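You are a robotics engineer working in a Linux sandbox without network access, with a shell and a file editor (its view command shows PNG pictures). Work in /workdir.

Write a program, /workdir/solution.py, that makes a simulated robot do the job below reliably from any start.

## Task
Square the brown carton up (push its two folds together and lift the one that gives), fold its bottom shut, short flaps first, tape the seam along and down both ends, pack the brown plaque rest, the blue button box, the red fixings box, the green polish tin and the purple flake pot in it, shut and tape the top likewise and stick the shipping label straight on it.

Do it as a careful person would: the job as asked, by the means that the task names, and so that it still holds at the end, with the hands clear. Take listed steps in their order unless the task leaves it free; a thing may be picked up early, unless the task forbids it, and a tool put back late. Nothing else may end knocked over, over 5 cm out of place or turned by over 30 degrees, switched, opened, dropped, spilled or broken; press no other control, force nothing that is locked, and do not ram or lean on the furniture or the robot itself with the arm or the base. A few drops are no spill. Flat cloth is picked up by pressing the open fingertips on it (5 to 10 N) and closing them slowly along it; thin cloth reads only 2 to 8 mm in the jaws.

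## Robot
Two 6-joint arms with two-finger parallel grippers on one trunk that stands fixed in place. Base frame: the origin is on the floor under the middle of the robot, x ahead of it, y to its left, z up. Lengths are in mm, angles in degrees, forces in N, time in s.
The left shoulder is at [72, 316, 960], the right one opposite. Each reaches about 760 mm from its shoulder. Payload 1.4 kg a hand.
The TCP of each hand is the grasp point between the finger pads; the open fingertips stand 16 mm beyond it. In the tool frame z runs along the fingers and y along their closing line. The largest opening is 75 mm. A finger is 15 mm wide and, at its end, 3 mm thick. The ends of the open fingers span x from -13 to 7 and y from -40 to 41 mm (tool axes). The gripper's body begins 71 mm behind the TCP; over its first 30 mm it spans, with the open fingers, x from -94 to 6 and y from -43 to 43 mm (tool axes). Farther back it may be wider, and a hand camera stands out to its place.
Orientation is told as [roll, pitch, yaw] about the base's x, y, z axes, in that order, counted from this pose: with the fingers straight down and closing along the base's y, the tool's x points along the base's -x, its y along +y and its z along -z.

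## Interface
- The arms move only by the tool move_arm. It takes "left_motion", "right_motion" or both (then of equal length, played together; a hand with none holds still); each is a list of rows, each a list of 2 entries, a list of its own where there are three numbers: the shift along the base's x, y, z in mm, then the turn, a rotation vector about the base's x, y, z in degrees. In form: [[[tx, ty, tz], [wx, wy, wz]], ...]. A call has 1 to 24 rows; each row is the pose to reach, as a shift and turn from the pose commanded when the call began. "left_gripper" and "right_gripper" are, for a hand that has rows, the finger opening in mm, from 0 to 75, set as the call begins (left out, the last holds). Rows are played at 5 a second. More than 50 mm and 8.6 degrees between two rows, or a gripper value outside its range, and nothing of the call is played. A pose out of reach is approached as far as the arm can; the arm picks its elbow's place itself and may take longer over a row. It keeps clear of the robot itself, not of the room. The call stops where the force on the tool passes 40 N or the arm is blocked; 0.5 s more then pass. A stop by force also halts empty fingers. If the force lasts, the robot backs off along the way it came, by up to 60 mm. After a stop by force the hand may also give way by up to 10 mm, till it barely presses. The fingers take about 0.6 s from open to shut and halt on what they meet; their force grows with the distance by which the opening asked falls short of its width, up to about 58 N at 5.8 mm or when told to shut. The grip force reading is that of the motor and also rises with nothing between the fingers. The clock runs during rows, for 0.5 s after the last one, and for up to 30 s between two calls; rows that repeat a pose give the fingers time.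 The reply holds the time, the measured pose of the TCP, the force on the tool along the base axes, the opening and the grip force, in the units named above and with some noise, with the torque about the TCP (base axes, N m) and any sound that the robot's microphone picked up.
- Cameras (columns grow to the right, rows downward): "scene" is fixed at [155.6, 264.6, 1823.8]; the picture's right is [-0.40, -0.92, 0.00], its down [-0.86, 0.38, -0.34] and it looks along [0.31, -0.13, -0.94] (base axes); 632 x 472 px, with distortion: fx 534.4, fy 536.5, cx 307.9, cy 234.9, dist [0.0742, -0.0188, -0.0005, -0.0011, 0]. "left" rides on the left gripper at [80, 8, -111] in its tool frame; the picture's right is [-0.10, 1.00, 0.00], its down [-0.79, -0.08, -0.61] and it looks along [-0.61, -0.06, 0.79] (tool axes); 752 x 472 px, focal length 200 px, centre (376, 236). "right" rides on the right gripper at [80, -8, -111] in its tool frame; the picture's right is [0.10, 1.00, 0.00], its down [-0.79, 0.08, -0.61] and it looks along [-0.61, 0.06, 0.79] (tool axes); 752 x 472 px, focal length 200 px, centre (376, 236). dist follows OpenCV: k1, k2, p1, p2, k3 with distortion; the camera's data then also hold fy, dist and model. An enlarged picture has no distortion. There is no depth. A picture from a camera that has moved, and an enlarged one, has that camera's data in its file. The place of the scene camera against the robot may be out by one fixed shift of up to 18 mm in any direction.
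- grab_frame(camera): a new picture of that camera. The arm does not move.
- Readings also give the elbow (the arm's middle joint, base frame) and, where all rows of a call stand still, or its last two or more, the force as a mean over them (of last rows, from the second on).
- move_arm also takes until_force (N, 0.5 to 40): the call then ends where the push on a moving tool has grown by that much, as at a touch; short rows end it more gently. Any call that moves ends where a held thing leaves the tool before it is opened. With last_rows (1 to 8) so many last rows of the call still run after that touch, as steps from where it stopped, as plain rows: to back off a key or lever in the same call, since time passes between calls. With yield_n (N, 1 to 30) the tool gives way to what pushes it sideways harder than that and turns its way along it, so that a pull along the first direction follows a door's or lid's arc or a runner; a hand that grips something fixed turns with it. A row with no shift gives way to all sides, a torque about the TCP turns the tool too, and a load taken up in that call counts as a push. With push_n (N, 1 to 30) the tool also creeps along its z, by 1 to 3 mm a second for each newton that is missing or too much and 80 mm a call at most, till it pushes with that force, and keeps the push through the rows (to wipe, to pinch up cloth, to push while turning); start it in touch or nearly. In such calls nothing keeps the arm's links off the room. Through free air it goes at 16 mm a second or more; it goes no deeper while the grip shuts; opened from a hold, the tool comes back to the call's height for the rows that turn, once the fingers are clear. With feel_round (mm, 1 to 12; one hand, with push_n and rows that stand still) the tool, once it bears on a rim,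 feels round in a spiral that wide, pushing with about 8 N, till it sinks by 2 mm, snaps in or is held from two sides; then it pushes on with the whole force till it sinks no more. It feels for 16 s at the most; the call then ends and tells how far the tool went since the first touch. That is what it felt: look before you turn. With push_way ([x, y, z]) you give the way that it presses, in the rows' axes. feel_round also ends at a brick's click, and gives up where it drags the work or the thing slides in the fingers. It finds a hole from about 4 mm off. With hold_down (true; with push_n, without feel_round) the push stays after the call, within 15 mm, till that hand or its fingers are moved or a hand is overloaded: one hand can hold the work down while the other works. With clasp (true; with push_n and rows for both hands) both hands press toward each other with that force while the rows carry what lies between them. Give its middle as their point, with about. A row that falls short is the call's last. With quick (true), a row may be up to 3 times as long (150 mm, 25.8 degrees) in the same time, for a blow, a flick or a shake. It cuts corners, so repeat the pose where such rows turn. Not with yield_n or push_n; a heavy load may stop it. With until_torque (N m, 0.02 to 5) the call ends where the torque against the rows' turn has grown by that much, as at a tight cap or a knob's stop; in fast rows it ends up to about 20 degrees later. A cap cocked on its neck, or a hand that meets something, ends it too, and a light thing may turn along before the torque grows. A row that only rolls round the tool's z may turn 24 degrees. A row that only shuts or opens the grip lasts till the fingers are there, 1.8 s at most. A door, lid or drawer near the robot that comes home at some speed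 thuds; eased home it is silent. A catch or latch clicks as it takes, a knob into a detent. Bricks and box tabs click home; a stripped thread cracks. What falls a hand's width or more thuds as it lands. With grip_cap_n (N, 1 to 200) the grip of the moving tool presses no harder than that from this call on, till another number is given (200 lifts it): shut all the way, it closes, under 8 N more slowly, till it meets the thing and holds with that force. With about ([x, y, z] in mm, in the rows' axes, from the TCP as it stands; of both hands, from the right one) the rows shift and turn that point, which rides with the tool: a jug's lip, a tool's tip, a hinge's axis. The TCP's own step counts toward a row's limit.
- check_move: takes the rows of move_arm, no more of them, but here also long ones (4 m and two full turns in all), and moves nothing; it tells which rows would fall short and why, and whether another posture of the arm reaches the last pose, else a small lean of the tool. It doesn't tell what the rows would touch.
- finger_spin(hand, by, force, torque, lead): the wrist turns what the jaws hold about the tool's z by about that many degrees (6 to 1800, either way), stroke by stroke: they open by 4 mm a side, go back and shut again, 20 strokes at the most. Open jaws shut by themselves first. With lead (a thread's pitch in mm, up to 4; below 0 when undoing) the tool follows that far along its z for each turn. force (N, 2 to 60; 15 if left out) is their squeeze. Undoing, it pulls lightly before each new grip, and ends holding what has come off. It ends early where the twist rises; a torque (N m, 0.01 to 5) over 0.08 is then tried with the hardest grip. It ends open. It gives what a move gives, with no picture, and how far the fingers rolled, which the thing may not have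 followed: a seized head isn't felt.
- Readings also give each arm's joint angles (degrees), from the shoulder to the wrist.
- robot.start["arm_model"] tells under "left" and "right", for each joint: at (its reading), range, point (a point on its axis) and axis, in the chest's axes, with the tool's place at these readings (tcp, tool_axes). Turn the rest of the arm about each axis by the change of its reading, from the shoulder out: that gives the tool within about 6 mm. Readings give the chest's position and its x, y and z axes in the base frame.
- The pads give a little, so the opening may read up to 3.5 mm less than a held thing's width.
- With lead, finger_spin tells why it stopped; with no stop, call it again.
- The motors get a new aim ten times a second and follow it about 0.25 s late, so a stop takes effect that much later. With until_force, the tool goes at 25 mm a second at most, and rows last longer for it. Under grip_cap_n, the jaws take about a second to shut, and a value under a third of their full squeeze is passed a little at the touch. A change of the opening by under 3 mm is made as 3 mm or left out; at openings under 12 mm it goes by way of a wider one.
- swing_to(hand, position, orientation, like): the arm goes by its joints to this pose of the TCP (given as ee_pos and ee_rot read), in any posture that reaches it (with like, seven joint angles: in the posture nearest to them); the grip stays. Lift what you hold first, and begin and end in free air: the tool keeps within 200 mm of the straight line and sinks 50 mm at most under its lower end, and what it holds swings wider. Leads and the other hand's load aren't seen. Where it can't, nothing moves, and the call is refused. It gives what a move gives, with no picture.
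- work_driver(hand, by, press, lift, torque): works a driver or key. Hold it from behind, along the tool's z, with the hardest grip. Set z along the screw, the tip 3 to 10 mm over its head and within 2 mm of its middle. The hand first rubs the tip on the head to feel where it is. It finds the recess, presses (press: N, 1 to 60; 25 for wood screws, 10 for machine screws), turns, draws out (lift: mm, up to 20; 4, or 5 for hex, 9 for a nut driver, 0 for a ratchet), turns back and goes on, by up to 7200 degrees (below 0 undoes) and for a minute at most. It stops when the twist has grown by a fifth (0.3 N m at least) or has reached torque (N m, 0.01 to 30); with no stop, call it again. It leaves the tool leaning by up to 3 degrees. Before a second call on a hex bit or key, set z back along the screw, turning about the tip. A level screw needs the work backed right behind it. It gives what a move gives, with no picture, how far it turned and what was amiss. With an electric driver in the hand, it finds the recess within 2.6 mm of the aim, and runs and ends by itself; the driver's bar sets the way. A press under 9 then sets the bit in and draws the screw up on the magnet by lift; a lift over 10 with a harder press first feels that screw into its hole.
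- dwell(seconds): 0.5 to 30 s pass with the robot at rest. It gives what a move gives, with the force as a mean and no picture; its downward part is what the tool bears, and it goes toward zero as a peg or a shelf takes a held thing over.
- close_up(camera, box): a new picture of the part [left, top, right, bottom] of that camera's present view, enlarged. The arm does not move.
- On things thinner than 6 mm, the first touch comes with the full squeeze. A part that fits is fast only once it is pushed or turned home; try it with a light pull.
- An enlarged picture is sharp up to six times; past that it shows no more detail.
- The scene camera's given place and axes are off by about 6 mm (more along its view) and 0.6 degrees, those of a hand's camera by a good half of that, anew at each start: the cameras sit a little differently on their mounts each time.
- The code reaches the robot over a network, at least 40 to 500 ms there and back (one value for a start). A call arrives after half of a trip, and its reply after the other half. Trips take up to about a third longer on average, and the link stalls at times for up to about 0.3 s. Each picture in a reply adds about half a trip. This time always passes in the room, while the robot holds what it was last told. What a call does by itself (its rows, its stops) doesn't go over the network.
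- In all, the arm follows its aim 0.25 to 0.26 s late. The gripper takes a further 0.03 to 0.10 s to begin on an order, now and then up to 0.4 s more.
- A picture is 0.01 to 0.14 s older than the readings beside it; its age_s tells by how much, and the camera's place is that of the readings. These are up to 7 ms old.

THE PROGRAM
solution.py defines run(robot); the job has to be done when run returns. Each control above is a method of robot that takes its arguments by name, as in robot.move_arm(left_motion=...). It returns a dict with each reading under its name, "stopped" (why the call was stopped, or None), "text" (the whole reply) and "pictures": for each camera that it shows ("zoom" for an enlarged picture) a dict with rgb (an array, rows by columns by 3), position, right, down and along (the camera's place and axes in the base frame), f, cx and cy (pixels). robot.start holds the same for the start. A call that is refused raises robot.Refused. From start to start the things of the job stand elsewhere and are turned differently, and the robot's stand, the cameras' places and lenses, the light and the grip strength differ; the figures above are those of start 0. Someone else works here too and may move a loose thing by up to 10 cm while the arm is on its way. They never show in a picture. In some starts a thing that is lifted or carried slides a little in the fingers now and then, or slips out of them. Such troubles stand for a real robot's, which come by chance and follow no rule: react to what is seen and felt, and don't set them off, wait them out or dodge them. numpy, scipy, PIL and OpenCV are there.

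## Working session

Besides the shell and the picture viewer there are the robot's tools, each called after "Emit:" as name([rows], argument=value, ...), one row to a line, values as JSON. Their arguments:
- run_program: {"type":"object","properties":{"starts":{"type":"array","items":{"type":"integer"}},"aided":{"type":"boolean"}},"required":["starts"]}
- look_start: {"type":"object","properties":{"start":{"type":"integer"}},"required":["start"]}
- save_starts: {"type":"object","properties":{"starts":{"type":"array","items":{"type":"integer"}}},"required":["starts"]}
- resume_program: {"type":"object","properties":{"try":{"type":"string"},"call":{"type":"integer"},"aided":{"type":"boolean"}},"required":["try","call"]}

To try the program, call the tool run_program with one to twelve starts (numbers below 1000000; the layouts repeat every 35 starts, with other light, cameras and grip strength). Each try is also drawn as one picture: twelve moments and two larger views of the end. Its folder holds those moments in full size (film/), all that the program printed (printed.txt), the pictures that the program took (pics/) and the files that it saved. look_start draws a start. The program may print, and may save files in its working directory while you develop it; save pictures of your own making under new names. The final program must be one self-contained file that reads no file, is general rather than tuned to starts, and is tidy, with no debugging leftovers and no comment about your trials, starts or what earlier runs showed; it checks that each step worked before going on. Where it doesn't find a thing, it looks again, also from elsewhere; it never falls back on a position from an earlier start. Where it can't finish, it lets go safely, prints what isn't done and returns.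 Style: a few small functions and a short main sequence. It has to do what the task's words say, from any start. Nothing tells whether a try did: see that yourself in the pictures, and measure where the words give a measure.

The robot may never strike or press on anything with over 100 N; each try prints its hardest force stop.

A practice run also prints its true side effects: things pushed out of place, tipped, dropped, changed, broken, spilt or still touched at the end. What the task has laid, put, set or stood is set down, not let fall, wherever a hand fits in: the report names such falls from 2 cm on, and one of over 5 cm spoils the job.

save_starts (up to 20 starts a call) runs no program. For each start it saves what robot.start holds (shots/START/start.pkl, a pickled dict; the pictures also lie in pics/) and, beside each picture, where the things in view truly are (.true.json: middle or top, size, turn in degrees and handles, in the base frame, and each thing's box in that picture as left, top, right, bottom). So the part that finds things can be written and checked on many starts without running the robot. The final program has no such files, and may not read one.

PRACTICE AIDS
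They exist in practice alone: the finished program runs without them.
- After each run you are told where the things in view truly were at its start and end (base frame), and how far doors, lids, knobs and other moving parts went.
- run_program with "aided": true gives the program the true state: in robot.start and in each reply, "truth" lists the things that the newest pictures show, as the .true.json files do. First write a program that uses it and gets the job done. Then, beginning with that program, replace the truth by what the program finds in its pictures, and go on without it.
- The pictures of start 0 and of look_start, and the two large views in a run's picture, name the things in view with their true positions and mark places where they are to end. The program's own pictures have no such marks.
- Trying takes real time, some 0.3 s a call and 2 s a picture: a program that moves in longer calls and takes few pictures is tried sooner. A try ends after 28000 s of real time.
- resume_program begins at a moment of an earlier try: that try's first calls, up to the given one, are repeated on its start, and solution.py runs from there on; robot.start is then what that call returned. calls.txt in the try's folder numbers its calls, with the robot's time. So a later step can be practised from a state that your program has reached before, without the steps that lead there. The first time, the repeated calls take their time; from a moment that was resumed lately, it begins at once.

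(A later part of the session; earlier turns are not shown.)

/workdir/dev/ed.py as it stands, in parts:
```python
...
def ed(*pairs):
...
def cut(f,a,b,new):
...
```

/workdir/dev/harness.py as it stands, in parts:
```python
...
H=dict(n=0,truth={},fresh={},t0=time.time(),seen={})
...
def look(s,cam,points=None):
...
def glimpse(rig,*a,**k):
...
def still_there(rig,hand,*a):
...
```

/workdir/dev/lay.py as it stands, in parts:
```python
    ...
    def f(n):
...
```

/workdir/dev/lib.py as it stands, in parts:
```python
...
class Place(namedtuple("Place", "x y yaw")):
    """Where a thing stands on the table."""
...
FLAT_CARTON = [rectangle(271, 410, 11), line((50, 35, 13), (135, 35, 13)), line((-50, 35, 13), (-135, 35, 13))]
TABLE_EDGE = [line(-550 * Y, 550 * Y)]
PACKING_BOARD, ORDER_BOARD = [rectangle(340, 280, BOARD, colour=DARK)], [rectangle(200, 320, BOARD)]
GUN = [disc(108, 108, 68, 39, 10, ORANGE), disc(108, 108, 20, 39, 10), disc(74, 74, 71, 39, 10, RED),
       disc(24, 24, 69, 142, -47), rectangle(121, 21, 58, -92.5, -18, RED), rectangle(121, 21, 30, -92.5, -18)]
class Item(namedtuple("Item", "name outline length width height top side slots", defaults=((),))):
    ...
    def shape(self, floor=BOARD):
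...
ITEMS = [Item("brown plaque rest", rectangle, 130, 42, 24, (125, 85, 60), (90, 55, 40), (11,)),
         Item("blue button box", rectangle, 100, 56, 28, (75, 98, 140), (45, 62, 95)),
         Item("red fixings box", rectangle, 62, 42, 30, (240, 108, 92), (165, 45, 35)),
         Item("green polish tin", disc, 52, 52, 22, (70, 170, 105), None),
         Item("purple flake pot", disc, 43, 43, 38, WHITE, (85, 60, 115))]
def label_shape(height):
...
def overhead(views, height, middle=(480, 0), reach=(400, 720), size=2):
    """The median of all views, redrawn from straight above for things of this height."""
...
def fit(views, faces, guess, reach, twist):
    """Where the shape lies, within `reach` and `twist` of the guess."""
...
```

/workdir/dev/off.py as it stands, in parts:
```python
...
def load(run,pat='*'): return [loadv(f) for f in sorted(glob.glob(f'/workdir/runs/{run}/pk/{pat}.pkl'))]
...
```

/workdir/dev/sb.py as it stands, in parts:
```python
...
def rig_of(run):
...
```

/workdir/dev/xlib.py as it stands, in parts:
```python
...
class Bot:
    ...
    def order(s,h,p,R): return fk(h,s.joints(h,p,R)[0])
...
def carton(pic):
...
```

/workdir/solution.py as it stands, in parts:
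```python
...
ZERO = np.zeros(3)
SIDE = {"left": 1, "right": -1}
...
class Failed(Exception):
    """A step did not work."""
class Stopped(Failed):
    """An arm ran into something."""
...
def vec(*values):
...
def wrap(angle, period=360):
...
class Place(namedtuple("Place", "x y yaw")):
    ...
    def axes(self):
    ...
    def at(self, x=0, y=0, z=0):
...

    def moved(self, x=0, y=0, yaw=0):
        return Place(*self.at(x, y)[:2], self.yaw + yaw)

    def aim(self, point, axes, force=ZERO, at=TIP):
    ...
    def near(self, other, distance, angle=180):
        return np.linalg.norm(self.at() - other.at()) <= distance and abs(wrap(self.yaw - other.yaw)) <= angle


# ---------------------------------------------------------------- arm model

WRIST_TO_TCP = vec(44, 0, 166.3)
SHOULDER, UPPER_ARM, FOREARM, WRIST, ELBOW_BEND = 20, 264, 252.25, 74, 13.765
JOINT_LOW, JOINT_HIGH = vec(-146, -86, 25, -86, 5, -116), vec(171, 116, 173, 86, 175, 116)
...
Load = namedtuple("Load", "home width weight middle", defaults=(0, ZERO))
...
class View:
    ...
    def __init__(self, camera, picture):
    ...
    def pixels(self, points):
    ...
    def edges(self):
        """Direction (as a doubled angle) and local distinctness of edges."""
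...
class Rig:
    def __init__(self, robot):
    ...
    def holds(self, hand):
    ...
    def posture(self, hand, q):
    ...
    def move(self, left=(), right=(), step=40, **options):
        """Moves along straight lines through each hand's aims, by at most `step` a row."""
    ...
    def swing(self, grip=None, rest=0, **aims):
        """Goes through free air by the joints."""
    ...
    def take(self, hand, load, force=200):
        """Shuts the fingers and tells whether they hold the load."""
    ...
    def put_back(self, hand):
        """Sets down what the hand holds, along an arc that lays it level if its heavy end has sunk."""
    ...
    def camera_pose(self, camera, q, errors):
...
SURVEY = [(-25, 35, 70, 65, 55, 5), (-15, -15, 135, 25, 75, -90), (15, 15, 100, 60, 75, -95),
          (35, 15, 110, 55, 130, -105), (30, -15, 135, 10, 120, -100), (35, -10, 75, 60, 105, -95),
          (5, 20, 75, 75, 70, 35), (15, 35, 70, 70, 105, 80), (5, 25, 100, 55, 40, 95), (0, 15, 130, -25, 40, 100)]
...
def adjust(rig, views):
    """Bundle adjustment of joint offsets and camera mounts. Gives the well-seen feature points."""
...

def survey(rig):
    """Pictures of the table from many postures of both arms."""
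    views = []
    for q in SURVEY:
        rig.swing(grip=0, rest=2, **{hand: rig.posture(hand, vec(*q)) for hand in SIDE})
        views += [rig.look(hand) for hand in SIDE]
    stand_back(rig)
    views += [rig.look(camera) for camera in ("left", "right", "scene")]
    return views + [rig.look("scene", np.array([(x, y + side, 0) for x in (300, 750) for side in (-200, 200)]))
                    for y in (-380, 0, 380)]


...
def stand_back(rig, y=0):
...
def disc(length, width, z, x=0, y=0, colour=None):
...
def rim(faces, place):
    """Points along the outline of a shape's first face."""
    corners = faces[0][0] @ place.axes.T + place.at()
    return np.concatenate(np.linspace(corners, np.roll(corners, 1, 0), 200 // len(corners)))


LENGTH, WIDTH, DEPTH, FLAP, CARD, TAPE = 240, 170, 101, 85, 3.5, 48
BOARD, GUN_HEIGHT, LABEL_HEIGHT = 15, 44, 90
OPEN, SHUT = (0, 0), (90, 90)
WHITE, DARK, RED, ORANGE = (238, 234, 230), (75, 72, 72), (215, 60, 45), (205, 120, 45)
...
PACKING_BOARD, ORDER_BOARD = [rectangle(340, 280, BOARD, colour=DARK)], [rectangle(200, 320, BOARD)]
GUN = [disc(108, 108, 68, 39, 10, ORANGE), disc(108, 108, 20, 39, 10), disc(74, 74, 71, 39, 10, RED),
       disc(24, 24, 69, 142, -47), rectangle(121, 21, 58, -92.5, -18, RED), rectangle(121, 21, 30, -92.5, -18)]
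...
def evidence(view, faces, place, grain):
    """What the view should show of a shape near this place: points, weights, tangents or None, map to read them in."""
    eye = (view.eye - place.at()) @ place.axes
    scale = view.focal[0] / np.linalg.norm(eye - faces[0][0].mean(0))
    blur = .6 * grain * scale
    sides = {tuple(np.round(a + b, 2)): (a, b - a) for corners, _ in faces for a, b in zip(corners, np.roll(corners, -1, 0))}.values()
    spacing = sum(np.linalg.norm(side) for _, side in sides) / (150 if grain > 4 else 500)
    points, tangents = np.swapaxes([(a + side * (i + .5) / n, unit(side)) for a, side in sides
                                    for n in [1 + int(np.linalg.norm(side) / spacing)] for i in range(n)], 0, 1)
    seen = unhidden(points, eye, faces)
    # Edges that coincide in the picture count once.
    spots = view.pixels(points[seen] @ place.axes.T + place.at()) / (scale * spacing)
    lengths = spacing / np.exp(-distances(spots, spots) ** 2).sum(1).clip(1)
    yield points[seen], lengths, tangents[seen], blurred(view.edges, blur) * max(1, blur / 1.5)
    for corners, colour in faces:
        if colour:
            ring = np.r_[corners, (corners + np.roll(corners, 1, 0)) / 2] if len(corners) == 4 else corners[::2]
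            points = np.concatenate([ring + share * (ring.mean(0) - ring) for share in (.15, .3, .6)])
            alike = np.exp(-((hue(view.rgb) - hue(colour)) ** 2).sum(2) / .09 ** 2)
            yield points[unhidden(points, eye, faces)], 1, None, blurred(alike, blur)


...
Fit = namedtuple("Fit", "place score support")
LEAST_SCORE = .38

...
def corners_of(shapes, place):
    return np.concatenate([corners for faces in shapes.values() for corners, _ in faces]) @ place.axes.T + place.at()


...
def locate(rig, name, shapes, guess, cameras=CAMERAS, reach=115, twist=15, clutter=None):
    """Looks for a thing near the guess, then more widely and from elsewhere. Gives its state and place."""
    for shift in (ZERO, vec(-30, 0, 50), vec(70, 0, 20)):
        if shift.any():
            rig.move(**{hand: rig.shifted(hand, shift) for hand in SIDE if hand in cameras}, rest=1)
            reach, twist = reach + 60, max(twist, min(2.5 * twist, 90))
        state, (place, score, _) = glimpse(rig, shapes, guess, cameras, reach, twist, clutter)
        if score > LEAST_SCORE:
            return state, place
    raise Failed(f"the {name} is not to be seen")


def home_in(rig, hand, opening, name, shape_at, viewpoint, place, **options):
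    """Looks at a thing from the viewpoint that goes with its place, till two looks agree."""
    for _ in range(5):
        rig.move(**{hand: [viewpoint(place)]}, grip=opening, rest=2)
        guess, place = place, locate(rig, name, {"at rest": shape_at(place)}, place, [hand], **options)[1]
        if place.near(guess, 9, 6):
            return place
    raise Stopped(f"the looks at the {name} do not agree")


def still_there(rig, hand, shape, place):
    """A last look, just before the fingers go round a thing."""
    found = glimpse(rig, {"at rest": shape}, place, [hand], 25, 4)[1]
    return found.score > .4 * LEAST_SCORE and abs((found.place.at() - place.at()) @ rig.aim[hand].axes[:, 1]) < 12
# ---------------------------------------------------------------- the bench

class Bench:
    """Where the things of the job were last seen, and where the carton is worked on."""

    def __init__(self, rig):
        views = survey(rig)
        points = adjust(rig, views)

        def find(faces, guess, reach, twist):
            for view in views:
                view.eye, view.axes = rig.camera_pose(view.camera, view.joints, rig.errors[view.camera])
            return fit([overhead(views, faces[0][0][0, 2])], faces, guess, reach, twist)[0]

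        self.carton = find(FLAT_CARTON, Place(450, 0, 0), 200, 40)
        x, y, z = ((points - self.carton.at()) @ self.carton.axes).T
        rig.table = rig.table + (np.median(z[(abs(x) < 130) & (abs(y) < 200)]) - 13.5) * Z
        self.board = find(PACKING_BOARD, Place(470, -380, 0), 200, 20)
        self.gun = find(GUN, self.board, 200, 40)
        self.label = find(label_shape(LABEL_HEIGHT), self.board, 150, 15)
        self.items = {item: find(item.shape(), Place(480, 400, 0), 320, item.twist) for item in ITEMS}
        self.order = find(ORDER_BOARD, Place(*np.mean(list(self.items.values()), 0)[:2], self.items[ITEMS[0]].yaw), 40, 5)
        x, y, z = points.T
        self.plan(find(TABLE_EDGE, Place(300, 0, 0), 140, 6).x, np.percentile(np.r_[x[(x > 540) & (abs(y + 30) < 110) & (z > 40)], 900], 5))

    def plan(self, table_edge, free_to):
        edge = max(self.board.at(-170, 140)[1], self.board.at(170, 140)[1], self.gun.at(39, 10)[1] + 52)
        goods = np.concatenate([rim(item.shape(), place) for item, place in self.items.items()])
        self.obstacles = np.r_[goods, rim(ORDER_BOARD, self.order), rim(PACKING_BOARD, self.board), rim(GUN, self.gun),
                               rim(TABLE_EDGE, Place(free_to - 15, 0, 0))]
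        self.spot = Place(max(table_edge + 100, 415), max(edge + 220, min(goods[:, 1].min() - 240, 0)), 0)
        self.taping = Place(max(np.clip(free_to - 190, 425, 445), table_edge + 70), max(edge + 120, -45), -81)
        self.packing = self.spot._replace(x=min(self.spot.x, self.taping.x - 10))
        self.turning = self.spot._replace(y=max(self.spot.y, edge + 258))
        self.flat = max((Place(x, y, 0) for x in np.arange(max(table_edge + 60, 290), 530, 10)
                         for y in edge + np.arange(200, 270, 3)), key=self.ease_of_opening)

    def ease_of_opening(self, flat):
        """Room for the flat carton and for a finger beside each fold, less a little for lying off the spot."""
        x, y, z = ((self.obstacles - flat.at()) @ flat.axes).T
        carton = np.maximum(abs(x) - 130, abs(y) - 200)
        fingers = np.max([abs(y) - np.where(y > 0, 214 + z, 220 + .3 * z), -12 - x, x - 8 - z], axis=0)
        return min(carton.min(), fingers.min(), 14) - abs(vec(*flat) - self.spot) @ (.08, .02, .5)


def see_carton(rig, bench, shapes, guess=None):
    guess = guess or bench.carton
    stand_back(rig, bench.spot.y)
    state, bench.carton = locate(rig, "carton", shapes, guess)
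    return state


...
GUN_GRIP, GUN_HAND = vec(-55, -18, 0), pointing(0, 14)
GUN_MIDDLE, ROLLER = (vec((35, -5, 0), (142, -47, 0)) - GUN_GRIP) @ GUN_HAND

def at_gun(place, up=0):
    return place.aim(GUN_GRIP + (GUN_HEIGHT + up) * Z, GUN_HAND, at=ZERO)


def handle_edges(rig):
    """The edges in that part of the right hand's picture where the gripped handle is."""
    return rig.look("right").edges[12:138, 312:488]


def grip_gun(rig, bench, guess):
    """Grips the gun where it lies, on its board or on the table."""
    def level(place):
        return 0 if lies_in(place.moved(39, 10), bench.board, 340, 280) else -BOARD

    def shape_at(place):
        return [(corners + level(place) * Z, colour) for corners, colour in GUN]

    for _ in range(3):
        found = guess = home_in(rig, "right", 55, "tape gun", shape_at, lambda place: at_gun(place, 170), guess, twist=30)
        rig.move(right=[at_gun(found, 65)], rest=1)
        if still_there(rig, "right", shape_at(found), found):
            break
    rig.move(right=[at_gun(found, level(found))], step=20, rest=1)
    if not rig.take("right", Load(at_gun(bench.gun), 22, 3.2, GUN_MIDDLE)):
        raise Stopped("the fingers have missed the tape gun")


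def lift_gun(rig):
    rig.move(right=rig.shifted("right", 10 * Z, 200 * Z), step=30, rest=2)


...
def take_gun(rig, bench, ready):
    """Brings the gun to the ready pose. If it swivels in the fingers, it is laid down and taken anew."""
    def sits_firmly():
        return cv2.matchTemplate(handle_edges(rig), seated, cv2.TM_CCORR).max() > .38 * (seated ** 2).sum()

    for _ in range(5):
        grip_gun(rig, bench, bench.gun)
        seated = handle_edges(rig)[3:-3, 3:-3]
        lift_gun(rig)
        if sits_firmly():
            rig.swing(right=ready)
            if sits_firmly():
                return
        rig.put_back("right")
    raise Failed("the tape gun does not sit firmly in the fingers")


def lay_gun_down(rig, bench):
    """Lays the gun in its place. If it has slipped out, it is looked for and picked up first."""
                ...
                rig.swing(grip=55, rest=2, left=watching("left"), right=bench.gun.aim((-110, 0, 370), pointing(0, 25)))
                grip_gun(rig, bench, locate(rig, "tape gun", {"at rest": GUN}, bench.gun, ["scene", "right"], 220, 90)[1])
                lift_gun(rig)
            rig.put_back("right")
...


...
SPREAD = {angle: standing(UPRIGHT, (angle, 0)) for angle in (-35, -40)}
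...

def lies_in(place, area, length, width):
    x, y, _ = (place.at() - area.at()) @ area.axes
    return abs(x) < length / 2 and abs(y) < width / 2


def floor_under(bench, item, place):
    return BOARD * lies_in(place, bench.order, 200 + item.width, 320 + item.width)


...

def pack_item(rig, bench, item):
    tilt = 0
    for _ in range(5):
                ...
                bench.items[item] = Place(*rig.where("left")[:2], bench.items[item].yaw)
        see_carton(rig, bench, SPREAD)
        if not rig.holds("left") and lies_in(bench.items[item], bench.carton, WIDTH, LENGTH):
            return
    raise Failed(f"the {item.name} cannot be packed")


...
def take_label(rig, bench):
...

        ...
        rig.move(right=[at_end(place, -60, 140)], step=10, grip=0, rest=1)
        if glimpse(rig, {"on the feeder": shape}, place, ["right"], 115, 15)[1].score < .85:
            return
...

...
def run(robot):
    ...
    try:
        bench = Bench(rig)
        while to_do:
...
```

View /workdir/view/m1.png

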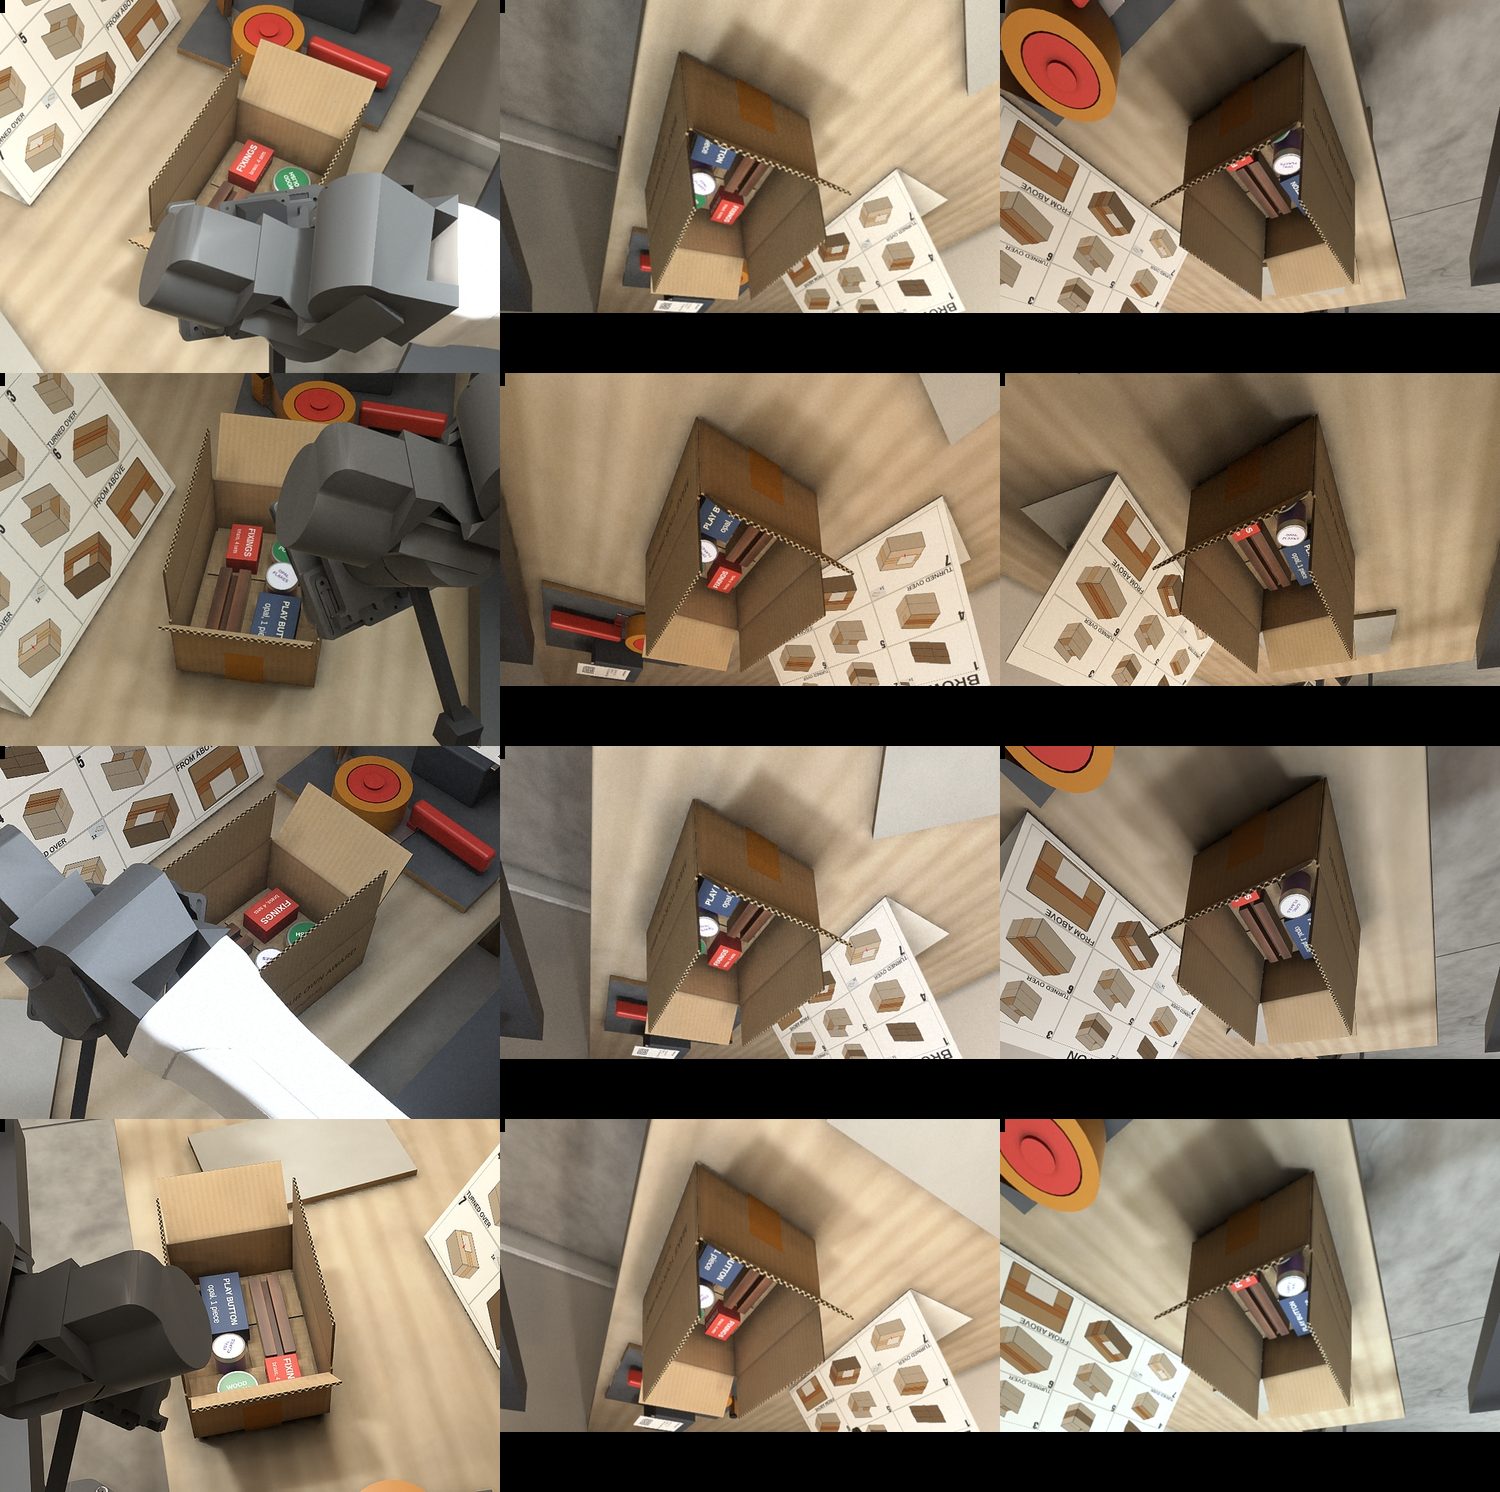

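```bash
cd /workdir/dev; cat sb.py; cat dry.py; awk 'length>125' ../solution.py | wc -l; wc -l ../solution.py; nproc
```

```text
"""survey benchmark: initial finds of items, gun, label against the truth (rigid fit)"""
from off import *
from multiprocessing import Pool
import lay
def rig_of(run):
    f=sorted(glob.glob(f'/workdir/runs/{run}/state_*.pkl'),key=lambda f:int(f.split('_')[-1][:-4]))[0]
    d,b,items,reply=pickle.load(open(f,'rb')); rig=Rig.__new__(Rig); rig.__dict__=d
    for c,x in list(d['wide'].items()): rig.wide[c]=View.__new__(View); rig.wide[c].__dict__=x
    V=[loadv(f) for f in sorted(glob.glob(f'/workdir/runs/{run}/pk/*.pkl'))[:26]]
    for v in V: v.eye,v.axes=rig.camera_pose(v.camera,v.joints,rig.errors[v.camera])
    return rig,V,b
def one(run):
    rig,V,b=rig_of(run); T=lay.truth(int(run.split('start')[1])%35)
    F=[lib.fit([overhead(V,i.shape()[0][0][0,2])],i.shape(),Place(480,400,0),320,i.twist) for i in lib.ITEMS]
    e=np.array([vec(*f.place[:2])-T[i.name]['centre'][:2] for f,i in zip(F,ITEMS)]); e-=np.median(e,0)
    G=[lib.fit([overhead(V,sh[0][0][0,2])],sh,*a) for sh,a in ((PACKING_BOARD,(Place(470,-380,0),200,20)),(GUN,(Place(*b['board']),200,40)),(label_shape(90),(Place(*b['board']),150,15)))]
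    return '%s %s %s | %s'%(run[9:],np.hypot(*e.T).round().astype(int),' '.join('%.1f'%f.score for f in F+G),[round(np.hypot(*(vec(*g.place)-b[k])[:2])) for g,k in zip(G,('board','gun','label'))])
if __name__=='__main__':
    cv2.setNumThreads(1); R=[d.split('/')[-1] for p in sys.argv[1:] for d in sorted(glob.glob('/workdir/runs/'+p))]
    print('\n'.join(Pool(2).map(one,R,1)))
"""kinematic dry run over the layouts: worst IK miss and clearance per primitive"""
from off import *
import lay,inspect,collections
def tp(T,n):
    x=T[n]; p=Place(*x['centre'][:2],x['yaw'])
    if n=='brown carton': p=p.moved(85,0,90)
    if n in('packing board','shipping label','label feeder'): p=p.moved(0,0,90)
    return p
def hand_pts(h,q,w):
    p,R,O,A=chain(h,q); s=SIDE[h]
    P=[(x,y*k,z) for k in (1,-1) for x,y,z in ((7,w/2+23,-53),(-25,w/2+7,-13),(-50,w/2+16,-35),(-95,w/2+23,-55),(-94,43,-73),(-94,43,-88),(6,43,-73),(6,43,-88))]+[(87+a,8*s+b,-124+c) for a in(-14,14) for b in(-14,14) for c in(-14,14)]
    P=np.array(P)@R.T+p; n=s*A[4]
    return np.r_[np.c_[P,np.zeros(len(P))],[[*(O[5]+n*k),29] for k in (0,65)],[[*(p+R@vec(-44,0,-115)),28]],[[*O[3],30]]]
def boxd(P,pl,sx,sy,z0,z1):
    d=(P[:,:3]-pl.at(z=(z0+z1)/2))@pl.axes; e=abs(d)-vec(sx,sy,z1-z0)/2
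    return (np.linalg.norm(np.maximum(e,0),axis=1)+np.minimum(e.max(1),0)-P[:,3]).min()
def cyld(P,c,r,z1):
    e=np.c_[np.hypot(*(P[:,:2]-c[:2]).T)-r,P[:,2]-z1]; return (np.linalg.norm(np.maximum(e,0),axis=1)+np.minimum(e.max(1),0)-P[:,3]).min()
class Dry(Rig):
    fake=0
    def call(s,c,**k): return dict(text='',stopped=None)
    def width(s,h): return s.fake
    def where(s,h,at=None): return ZERO if at is None else s.aim[h].point
    def span(s): return 400 if s.stage=='prise' else 0
    def solve(s,h,aim):
        q=Rig.solve(s,h,aim); L=s.load; s.load={}; q0=Rig.solve(s,h,aim._replace(force=ZERO)) if aim.force.any() or L else q; s.load=L
        p,R=s.true_pose(h,q0); s.note('lean',-np.linalg.norm(turn_of(R@aim.axes.T))*(aim.force.any() or aim.point[2]<150),h[0]); s.note('miss',-np.linalg.norm(p+R@aim.at-aim.point),h[0]); return q0
    def note(s,k,v,what):
        o=s.res[s.stage].get(k)
        if o is None or v<o[0]: s.res[s.stage][k]=(v,what)
    def play(s,paths,grip=None,rest=0,**k):
        for h,path in paths.items():
            if grip is not None: s.w[h]=grip
            for g in path:
                for q in np.linspace(s.joints[h],g,2+int(abs(g-s.joints[h]).max()/8))[1:]:
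                    P=hand_pts(h,q,s.w[h]); P[:,2]-=740
                    for n,f in s.obs.items():
                        if n not in s.skip: s.note('gap',f(P),h[0]+':'+n[:9])
                s.joints[h]=g
def dry(n,only=None):
    T=lay.truth(n); rig=Dry(types.SimpleNamespace(start=lay.start(n))); rig.res=collections.defaultdict(dict); rig.w={'left':0,'right':0}; rig.skip=set()
    b=Bench.__new__(Bench); b.carton=tp(T,'brown carton') if 'brown carton' in T else Place(450,20,0); b.label=tp(T,'shipping label'); b.board=b.label.moved(45,72); b.gun=b.label.moved(43,157); b.items={i:tp(T,i.name) for i in ITEMS}
    ob=tp(T,'order board') if 'order board' in T else Place(*np.mean([p[:2] for p in b.items.values()],0),b.items[ITEMS[0]].yaw).moved(12,-5)
    b.order=ob; b.plan({11:395,6:359,27:355,8:345}.get(n,min(b.board.x-210,325)),700); only==['plan'] and print(n,vec(*b.flat),'%.0f'%b.ease_of_opening(b.flat),vec(*b.spot)); rig.obs={'table':lambda P:(P[:,2]-P[:,3]).min(),'oboard':lambda P:boxd(P,ob,200,320,0,15),'roll':lambda P:cyld(P,b.gun.at(39,10),55,73),'roller':lambda P:cyld(P,b.gun.at(135,-35),25,73),'handle':lambda P:boxd(P,b.gun.moved(-92,-18),121,21,0,58),
      'feeder':lambda P:boxd(P,b.label.moved(14),142,120,0,91),'plate':lambda P:boxd(P,Place(0,0,0),280,800,100,160)}
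    for i,p in b.items.items(): rig.obs[i.name]=lambda P,i=i,p=p:boxd(P,p,i.length,i.width,0,15+i.height)
    def st(name,f,*a,skip=(),back=True):
        if only and not any(o in name for o in only): return
        rig.stage=name; rig.skip=set(skip); f(rig,*a)
        if back: stand_back(rig,b.spot.y)
    rig.stage='_'; stand_back(rig,b.spot.y)
    def fake(rig,name,shapes,guess,*a,**k): return list(shapes)[-1],guess
    lib.locate=fake
    def dn(rig,item,place,_f=draw_nearer):
        new=_f(rig,item,place); rig.nd=getattr(rig,'nd',{}); rig.nd[item]=rig.nd.get(item,0)+1; rig.note('drag',-rig.nd[item],''); return new
    lib.draw_nearer=dn; lib.handle_edges=lambda r:np.ones((9,9),np.float32); lib.still_there=lambda *a:True
    st('drag',drag_flat,b.carton,b.flat); base=b.flat.moved(0,85); st('prise',prise,base); b.carton=b.spot._replace(x=np.clip(b.spot.x,b.flat.x-40,b.flat.x+40)); st('overbend',overbend,base,18,b.carton,5)
    st('turn1',stand_bottom_up,b)
    for fl,k in ((BOTTOM_UP,'B'),(UPRIGHT,'U')):
        lib.locate=fake; b.carton=b.spot
        st('short'+k,fold_short_flaps,b,fl); st('bring'+k,bring,b,fl,OPEN,b.taping); b.carton=b.taping; st('long'+k,fold_long_flaps,b,fl,back=False); rig.fake=21
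        st('gun'+k,take_gun,b,beside(b.carton.moved(yaw=90),fl+105),back=False); st('tape'+k,run_tape,b.carton.moved(yaw=90),fl+105,skip=('roll','roller','handle'),back=False); st('ret'+k,Rig.put_back,'right')
        if k=='B':
            st('upright',stand_upright,b); b.carton=b.spot=b.packing; st('spread',spread_flaps,b)
            for i in sorted(ITEMS,key=lambda i:np.hypot(b.items[i].x-60,b.items[i].y-300)):
                rig.fake=i.width; del rig.obs[i.name]; rig.obs['carton']=lambda P:min(boxd(P,b.spot,177,247,0,191),boxd(P,b.spot,170,320,150,185)); lib.locate=fake
                st('take '+i.name[:4],take_item,b,i,back=False)
                for j,(x,y,sx,sy,z) in enumerate(((85,0,4,240,191),(-85,0,4,240,191),(0,120,170,4,108),(0,-120,170,4,108))): rig.obs['wall%d'%j]=lambda P,a=(b.spot.moved(x,y),sx,sy,0,z):boxd(P,*a)
                def flapd(P):
                    d=P[:,:3]-b.spot.at(); u=np.c_[abs(d[:,1])-120,d[:,2]-106]; t=np.clip(u@vec(sin(35),cos(35)),0,85); sg=np.where((u@vec(-cos(35),sin(35))<0)&(t>0)&(t<85),-1,1)
                    return (sg*np.linalg.norm(u-t[:,None]*vec(sin(35),cos(35)),axis=1)-P[:,3]+1e3*((abs(d[:,0])>90)|(u[:,0]>60))).min()
                rig.obs['flap']=flapd
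                st('put '+i.name[:4],put_item,b.spot,i,30,skip=['carton'])
                for j in ['carton','flap']+['wall%d'%j for j in range(4)]: del rig.obs[j]
    del rig.res['_']
    return dict(rig.res)
def verbose(n,only):
    mv=Rig.move; sw=Rig.swing
    def rep(s,f):
        s.res[s.stage]={}; f(); r=s.res[s.stage]
        if r['lean'][0]<-4 or r['gap'][0]<10:
            h={'l':'left','r':'right'}[r['lean' if r['lean'][0]<-4 else 'gap'][1][0]]; P=hand_pts(h,s.joints[h],s.w[h]); P[:,2]-=740; o=[f for k,f in s.obs.items() if k[:9]==r['gap'][1][2:]][0]
            print(n,s.stage,h[0],s.aim[h].point.round(),'q',s.joints[h].round(),'lean %d gap %d %s pt%d'%(r['lean'][0],*r['gap'],np.argmin([o(P[i:i+1]) for i in range(len(P))])))
    def move(s,left=(),right=(),**k):
        for i in range(max(len(left),len(right))): rep(s,lambda:mv(s,left[i:i+1],right[i:i+1],**k))
    Dry.move=move; Dry.swing=lambda s,**k:rep(s,lambda:sw(s,**k)); dry(n,only)
if sys.argv[1:] and sys.argv[1].isdigit(): verbose(int(sys.argv[1]),sys.argv[2:])
elif __name__=='__main__':
    from multiprocessing import Pool
    R=Pool(2).starmap(dry,[(n,sys.argv[1:]) for n in range(35)])
    for st in R[0]:
        out='%-10s'%st
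        for k,lim in (('gap',12),('lean',-3),('miss',-2),('drag',0)):
            L=sorted((r[st][k][0],n,r[st][k][1]) for n,r in enumerate(R) if k in r[st] and r[st][k][0]<lim)
            if L: out+=' | %s(%d): '%(k,len(L))+' '.join('%d#%d%s'%x for x in L[:4])
        print(out)
15
1435 ../solution.py
2
```

```bash
cd /workdir/dev; cat > sb2.py <<'E'
from sb import *
def one(run):
    rig,V,b=rig_of(run); f=sorted(glob.glob(f'/workdir/runs/{run}/state_*.pkl'),key=lambda f:int(f.split('_')[-1][:-4]))[0]; items=pickle.load(open(f,'rb'))[2]
    L=[(FLAT_CARTON,b['carton']),(PACKING_BOARD,b['board']),(GUN,b['gun']),(label_shape(90),b['label']),(ORDER_BOARD,b['order'])]+[(i.shape(),p) for i,p in zip(ITEMS,items)]
    O={}
    def ov(z):
        if z not in O: O[z]=overhead(V,z)
        return O[z]
    return [lib.fit([ov(sh[0][0][0,2])],sh,Place(*p),7,1).score for sh,p in L]+[lib.fit([ov(0)],TABLE_EDGE,Place(300,0,0),140,6).score]
if __name__=='__main__':
    cv2.setNumThreads(1); R=[d.split('/')[-1] for p in sys.argv[1:] for d in sorted(glob.glob('/workdir/runs/'+p))]
    S=np.array(Pool(2).map(one,R,1)); np.set_printoptions(precision=2); print(np.sort(S,0)[[0,1,2,len(S)//2]])
E
timeout 570 python sb2.py '07[359]_*'
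```

```text
[[0.99 0.65 0.7  1.43 0.63 0.61 0.48 0.54 0.37 1.15 0.55]
 [1.   0.7  0.75 1.57 0.87 0.68 0.48 0.58 0.48 1.18 0.76]
 [1.04 0.71 0.79 1.68 0.88 0.72 0.52 0.59 0.5  1.24 0.85]
 [1.13 0.94 0.96 1.94 1.02 0.95 0.85 0.9  0.75 1.7  1.67]]
```

```bash
cd /workdir; for d in runs/07[02359]_*; do a=$(grep -A1 'NOTE.*held thing left' $d/log.txt | grep ' \. ' | awk '{print $2,$4,$5,$6,$7,$8,$9}' | tr '\n' ';'); n=$(grep -c 'SEE.*tape gun' $d/log.txt); [ -n "$a" ] && echo "${d#runs/} $a"; done; grep -h 'SEE.*tape gun' runs/07[02359]_*/log.txt | grep -v -E 'tilt [0-3]$' | grep true | cut -c1-170 | head -20
```

```text
070_start11 142 take_gun:1049 r [ 551 -315 226];
070_start13 533 take_gun:1049 r [ 398 -350 248];
070_start2 150 put_back:360 r [ 346 -344 265];
070_start3 251 put_item:1212 l [515 120 243] e[113;364 run_tape:1073 l [401 2 102] e[-26;
072_start12 407 put_back:367 r [ 423 -367 109];
072_start20 131 run_tape:1094 r [ 618 -360 249];
072_start6 365 put_item:1250 l [623 275 124] e[;
073_start25 145 run_tape:1141 l [396 -1 186] e[-26;
075_start15 255 put_item:1306 l [560 389 240] e[0;
075_start25 292 put_item:1306 l [592 387 208] e[;
079_start47 215 put_item:1315 l [490 279 183] e[;
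SEE 152 t347 tape gun at rest [598.8 -99.4 -88.6] off [201.4 152.8 -88.1] s0.38 cpu7 true [263.0, -112.0, 781.0] yaw -14.0 tilt 90
```

```bash
cd /workdir/dev; cat ed.py mk.py; python - <<'E'
from ed import *
# ---- survey looks again
ed('''def survey(rig):
    """Pictures of the table from many postures of both arms."""
    views = []
    for q in SURVEY:
        rig.swing(grip=0, rest=2, **{hand: rig.posture(hand, vec(*q)) for hand in SIDE})
''','''def survey(rig, roll=1):
    """Pictures of the table from many postures of both arms, the wrists rolling by this share of their range."""
    views = []
    for q in SURVEY:
        rig.swing(grip=0, rest=2, **{hand: rig.posture(hand, vec(*q[:5], roll * q[5])) for hand in SIDE})
''',
'''    def __init__(self, rig):
        views = survey(rig)
        points = adjust(rig, views)

        def find(faces, guess, reach, twist):
            for view in views:
                view.eye, view.axes = rig.camera_pose(view.camera, view.joints, rig.errors[view.camera])
            return fit([overhead(views, faces[0][0][0, 2])], faces, guess, reach, twist)[0]

        self.carton = find(FLAT_CARTON, Place(450, 0, 0), 200, 40)
        x, y, z = ((points - self.carton.at()) @ self.carton.axes).T
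        rig.table = rig.table + (np.median(z[(abs(x) < 130) & (abs(y) < 200)]) - 13.5) * Z
        self.board = find(PACKING_BOARD, Place(470, -380, 0), 200, 20)
        self.gun = find(GUN, self.board, 200, 40)
        self.label = find(label_shape(LABEL_HEIGHT), self.board, 150, 15)
        self.items = {item: find(item.shape(), Place(480, 400, 0), 320, item.twist) for item in ITEMS}
        self.order = find(ORDER_BOARD, Place(*np.mean(list(self.items.values()), 0)[:2], self.items[ITEMS[0]].yaw), 40, 5)
        x, y, z = points.T
        self.plan(find(TABLE_EDGE, Place(300, 0, 0), 140, 6).x, np.percentile(np.r_[x[(x > 540) & (abs(y + 30) < 110) & (z > 40)], 900], 5))

    def plan(self, table_edge, free_to):
''','''    def __init__(self, rig, views):
        def find(name, faces, region, reach, twist):
            for view in views:
                view.eye, view.axes = rig.camera_pose(view.camera, view.joints, rig.errors[view.camera])
            place, score, _ = fit([overhead(views, faces[0][0][0, 2])], faces, region, reach, twist)
            if score < FAINT:
                raise Failed(f"the {name} is not to be seen")
            return place

        points = adjust(rig, views)
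        self.carton = find("carton", FLAT_CARTON, AHEAD, 200, 40)
        x, y, z = self.carton.local(points).T
        rig.table = rig.table + (np.median(z[(abs(x) < 130) & (abs(y) < 200)]) - FLAT_HEIGHT) * Z
        self.board = find("packing board", PACKING_BOARD, ON_THE_RIGHT, 200, 20)
        self.gun = find("tape gun", GUN, self.board, 200, 40)
        self.label = find("label", label_shape(LABEL_HEIGHT), self.board, 150, 15)
        self.items = {item: find(item.name, item.shape(), ON_THE_LEFT, 320, item.twist) for item in ITEMS}
        among_items = Place(*np.mean(list(self.items.values()), 0)[:2], self.items[ITEMS[0]].yaw)
        self.order = find("order board", ORDER_BOARD, among_items, 40, 5)
        x, y, z = points.T
        free_to = np.percentile(np.r_[x[(x > 540) & (abs(y + 30) < 110) & (z > 40)], 900], 5)
        self.plan(find("table's edge", TABLE_EDGE, AHEAD.moved(-150), 140, 6).x, free_to)

    def plan(self, table_edge, free_to):
        """Picks the carton's places, between the table's edge and whatever stands at the back."""
''',
'''class Bench:
''','''AHEAD, ON_THE_LEFT, ON_THE_RIGHT = Place(450, 0, 0), Place(480, 400, 0), Place(470, -380, 0)


class Bench:
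''',
'''x, y, z = ((self.obstacles - flat.at()) @ flat.axes).T''','''x, y, z = flat.local(self.obstacles).T''',
'''    x, y, _ = (place.at() - area.at()) @ area.axes
''','''    x, y, _ = area.local(place.at())
''',
'''eye = (view.eye - place.at()) @ place.axes''','''eye = place.local(view.eye)''',
'''view.pixels(points[seen] @ place.axes.T + place.at())''','''view.pixels(place.outer(points[seen]))''',
'''faces[0][0] @ place.axes.T + place.at()''','''place.outer(faces[0][0])''',
'''np.concatenate([corners for faces in shapes.values() for corners, _ in faces]) @ place.axes.T + place.at()''','''place.outer(np.concatenate([corners for faces in shapes.values() for corners, _ in faces]))''',
'''    def moved(self, x=0, y=0, yaw=0):
''','''    def local(self, points):
        return (points - self.at()) @ self.axes

    def outer(self, points):
        return points @ self.axes.T + self.at()

    def moved(self, x=0, y=0, yaw=0):
''',
'''def see_carton(rig, bench, shapes, guess=None):
    guess = guess or bench.carton
    stand_back(rig, bench.spot.y)
    state, bench.carton = locate(rig, "carton", shapes, guess)
''','''def take_stock(rig):
    """Calibrates the arms and finds the things, if need be with more pictures from elsewhere."""
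    views = survey(rig)
    with suppress(Failed):
        return Bench(rig, views)
    return Bench(rig, views + survey(rig, .6))


def see_carton(rig, bench, shapes, guess=None):
    """Finds the carton anew and tells which of the shapes it has."""
    stand_back(rig, bench.spot.y)
    state, bench.carton = locate(rig, "carton", shapes, guess or bench.carton)
''',
'''bench = Bench(rig)''','''bench = take_stock(rig)''',
'''BOARD, GUN_HEIGHT, LABEL_HEIGHT = 15, 44, 90''','''BOARD, FLAT_HEIGHT, GUN_HEIGHT, LABEL_HEIGHT = 15, 13.5, 44, 90''',
'''LEAST_SCORE = .38''','''TRACE, FAINT, CLEAR, UNMISTAKABLE = .15, .22, .38, .85''',
'''score > LEAST_SCORE''','''score > CLEAR''','''.4 * LEAST_SCORE''','''TRACE''','''.score < .85''','''.score < UNMISTAKABLE''')
# ---- gun goes back to where it was taken from
cut('4','def grip_gun','def lift_gun','''def gun_level(bench, place):
    return 0 if bench.board.covers(place.moved(*ROLL), 340, 280) else -BOARD


def approach_gun(rig, bench, place):
    """Brings the open hand over the gun's handle, on its board or on the table, and gives the gun's place."""
    def shape_at(place):
        return [(corners + gun_level(bench, place) * Z, colour) for corners, colour in GUN]

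    for _ in range(3):
        place = home_in(rig, "right", 55, "tape gun", shape_at, lambda place: at_gun(bench, place, 170), place, twist=30)
        rig.move(right=[at_gun(bench, place, 65)], rest=1)
        if still_there(rig, "right", shape_at(place), place):
            break
    return place


def grip_gun(rig, bench, place):
    rig.move(right=[at_gun(bench, place)], step=20, rest=1)
    if not rig.take("right", Load(at_gun(bench, bench.gun), 22, 3.2, GUN_MIDDLE)):
        raise Stopped("the fingers have missed the tape gun")


''')
ed('''def at_gun(place, up=0):
    return place.aim(GUN_GRIP + (GUN_HEIGHT + up) * Z, GUN_HAND, at=ZERO)


def handle_edges(rig):
    """The edges in that part of the right hand's picture where the gripped handle is."""
    return rig.look("right").edges[12:138, 312:488]


def gun_level(bench, place):
    return 0 if bench.board.covers(place.moved(*ROLL), 340, 280) else -BOARD
''','''def gun_level(bench, place):
    return 0 if bench.board.covers(place.moved(*ROLL), 340, 280) else -BOARD


def at_gun(bench, place, up=0):
    return place.aim(GUN_GRIP + (gun_level(bench, place) + GUN_HEIGHT + up) * Z, GUN_HAND, at=ZERO)


def handle_edges(rig):
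    """The edges in that part of the right hand's picture where the gripped handle is."""
    return rig.look("right").edges[12:138, 312:488]
''',
'''    for _ in range(5):
        grip_gun(rig, bench, bench.gun)
        seated''','''    place = bench.gun = approach_gun(rig, bench, bench.gun)
    for _ in range(5):
        grip_gun(rig, bench, place)
        seated''',
'''        rig.put_back("right")
    raise Failed("the tape gun does not sit''','''        rig.put_back("right")
        place = approach_gun(rig, bench, bench.gun)
    raise Failed("the tape gun does not sit''',
'''                grip_gun(rig, bench, locate(rig, "tape gun", {"at rest": GUN}, bench.gun, ["scene", "right"], 220, 90)[1])
''','''                place = locate(rig, "tape gun", {"at rest": GUN}, bench.gun, ["scene", "right"], 220, 90)[1]
                grip_gun(rig, bench, approach_gun(rig, bench, place))
''',
'''GUN = [disc(108, 108, 68, 39, 10, ORANGE), disc(108, 108, 20, 39, 10), disc(74, 74, 71, 39, 10, RED),''',
'''ROLL = 39, 10
GUN = [disc(108, 108, 68, *ROLL, ORANGE), disc(108, 108, 20, *ROLL), disc(74, 74, 71, *ROLL, RED),''',
'''self.gun.at(39, 10)''','''self.gun.at(*ROLL)''',
'''def lies_in(place, area, length, width):
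    x, y, _ = area.local(place.at())
    return abs(x) < length / 2 and abs(y) < width / 2


''','',
'''abs(wrap(self.yaw - other.yaw)) <= angle
''','''abs(wrap(self.yaw - other.yaw)) <= angle

    def covers(self, other, length, width):
        """Whether the other place lies in a rectangle round this one."""
        x, y, _ = self.local(other.at())
        return abs(x) < length / 2 and abs(y) < width / 2
''',
'''lies_in(place, bench.order, 200''','''bench.order.covers(place, 200''',
'''def pack_item(rig, bench, item):
''','''def shows_inside(rig, bench, item):
    """Whether the thing is seen in the carton, below where the hand let it go."""
    place, score, _ = glimpse(rig, {"packed": item.shape(2 * CARD)}, bench.items[item], ["left"], 60, item.twist)[1]
    return score > FAINT and bench.carton.covers(place, WIDTH, LENGTH)


def pack_item(rig, bench, item):
''',
'''        see_carton(rig, bench, SPREAD)
        if not rig.holds("left") and lies_in(bench.items[item], bench.carton, WIDTH, LENGTH):
''','''        packed = not rig.holds("left") and shows_inside(rig, bench, item)
        see_carton(rig, bench, SPREAD)
        if packed:
''')
E
cat >> harness.py <<'E'
_si=shows_inside
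def shows_inside(rig,bench,item):
    H['force']=item.name; r=_si(rig,bench,item); del H['force']; print('  INSIDE',H['n'],r); return bench.carton.covers(bench.items[item],WIDTH,LENGTH)
E
python mk.py; python -m pyflakes ../solution.py; grep -n 'lies_in\|LEAST' ../solution.py; awk 'length>125 {print FNR": "length}' ../solution.py | tr '\n' ' '; awk 'length>120' ../solution.py | wc -l
```

```text
import glob,sys
def ed(*pairs):
    for a,b in zip(pairs[::2],pairs[1::2]):
        fs=[f for f in glob.glob('/workdir/dev/src/*.py') if a in open(f).read()]
        if len(fs)!=1 or open(fs[0]).read().count(a)!=1: print('NO UNIQUE MATCH',len(fs),a[:70]); continue
        s=open(fs[0]).read(); open(fs[0],'w').write(s.replace(a,b))
def cut(f,a,b,new):
    f=glob.glob('/workdir/dev/src/'+f+'*')[0]; s=open(f).read(); i=s.index(a); j=s.index(b,i) if b else len(s); open(f,'w').write(s[:i]+new+s[j:])
"""mk.py [harness file]: build solution.py (plus dev/lib.py for offline use)"""
import glob,sys
src=''.join(open(f).read() for f in sorted(glob.glob('/workdir/dev/src/*.py'))).rstrip()+'\n'
open('/workdir/dev/lib.py','w').write(src)
if len(sys.argv)>1: src+='\n\n'+open('/workdir/dev/harness.py').read()+'\n'+(sys.stdin.read() if sys.argv[1]=='-' else '')
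open('/workdir/solution.py','w').write(src)
1309:    beyond = 11 + next(x for x in range(item.length) if not lies_in(hitch.moved(x), place, item.length, item.width))
384: 139 635: 134 712: 134 740: 126 764: 127 769: 128 932: 126 945: 133 1023: 126 1025: 128 1083: 133 1213: 130 1231: 127 1448: 129 25
python3.13: No module named pyflakes
```

```bash
cd /workdir/dev; python - <<'E'
from ed import *
ed('lies_in(hitch.moved(x), place, item.length','place.covers(hitch.moved(x), item.length')
E
python mk.py; awk 'length>120 {print FNR": "$0}' ../solution.py
```

```text
133:     return points[-1] + tool @ WRIST_TO_TCP, tool, points, np.array([-s * Z, across, across, across, -s * normal, -s * z])
384:             way = [home.shifted(up * Z + share * home.axes @ middle) for up, share in ((200, .7), (110, .55), (60, .2), (25, .05), (2, 0))]
562:         system = root * np.concatenate([by_pose @ slopes[seen_in], ((towards - directions) * reach[:, None])[..., None]], 2)
635:         faces = [(self.width, self.height, self.top), (self.width, 0, self.side)] + [(slot, self.height, None) for slot in self.slots]
651:     """The carton with its length along y and its walls from `floor` up; `upper` holds the short and long flaps' folds."""
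669:     return [((corners - middle * Z) @ turn(90 * Y) + (WIDTH / 2 * sin(shear) + CARD) * Z - WIDTH / 2 * cos(shear) * Y, None)
712:     sides = {tuple(np.round(a + b, 2)): (a, b - a) for corners, _ in faces for a, b in zip(corners, np.roll(corners, -1, 0))}.values()
740:     totals, counts, support = np.zeros((2, len(yaws), len(shifts))), np.ones((2, len(yaws), len(shifts))), np.zeros(len(yaws))
748:                     u, v = unit(view.pixels((points + tangents) @ frame + guess.at()) - pixels[len(shifts) // 2] + 1e-6).T
764:         guess, reach, twist = best.place, grain * max(1.3, 280 / max(radius, 60)), min(twist, np.degrees(1.7 * grain / radius))
769:     return max(((state, fit(views, faces, guess, reach, twist)) for state, faces in shapes.items()), key=lambda f: f[1].support)
929:     """Takes the raised fold between two fingers and bends the walls well past square, so that they spring back to it."""
932:         return place.aim((0, y - away, WIDTH * sin(angle) + 7 + away), finger("right", np.interp(angle, (110, 150), (30, 0))),
945:     rig.move(right=[top_fold(goal, angle, away=away) for angle, away in ((120, 0), (110, 0), (100, 0), (90, 8), (80, 15), (75, 50))],
996:     rig.both(clasp, [(goal, set_down, last, 0, 0, 60 - short / 2), (goal, set_down + (0, 10), last, 0, 10, 35)], step=15)
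1023:         way = [start._replace(yaw=first)] + [Place(*p) for p in np.linspace((start.x, pivot.y, first), (*pivot[:2], last), 5)]
1025:             slide(rig, floor, (LENGTH if abs(wrap(start.yaw - first, 180)) < 45 else WIDTH) / 2, way + [end._replace(yaw=last)])
1083:         return at_flap(hand, bench.carton, (WIDTH / 2, floor + DEPTH + 2), finger(hand, 58, 12 * SIDE[hand]), angle, force, away, 57)
1123:         place = home_in(rig, "right", 55, "tape gun", shape_at, lambda place: at_gun(bench, place, 170), place, twist=30)
1201:     roll(50, [(40, 12, 52, -9 * Z), (-edge, 12, 45, -9 * Z), (-edge, 18, 45), (-wall - 5, 18, 40), (-wall - 5, -14, 36)], 10)
1213:     middles = [seam.at(x, 0, top) for x in range(-110, 111, 10)] + [seam.at(-LENGTH / 2 - CARD, 0, top - z) for z in (14, 24, 34)]
1231:             fold, bench.carton = locate(rig, "carton", held if fold < 78 else {90: free[90]}, bench.carton, ["scene", "right"])
1328:                                             bench.items[item], twist=item.twist, clutter=corners_of(SPREAD, bench.carton))
1448: STEPS = [("square the carton up", square_up), ("stand it bottom up", stand_bottom_up), ("shut and tape its bottom", shut_bottom),
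1449:          ("stand it upright", stand_upright), ("pack it", pack), ("shut and tape its top", shut_top), ("label it", label)]
```

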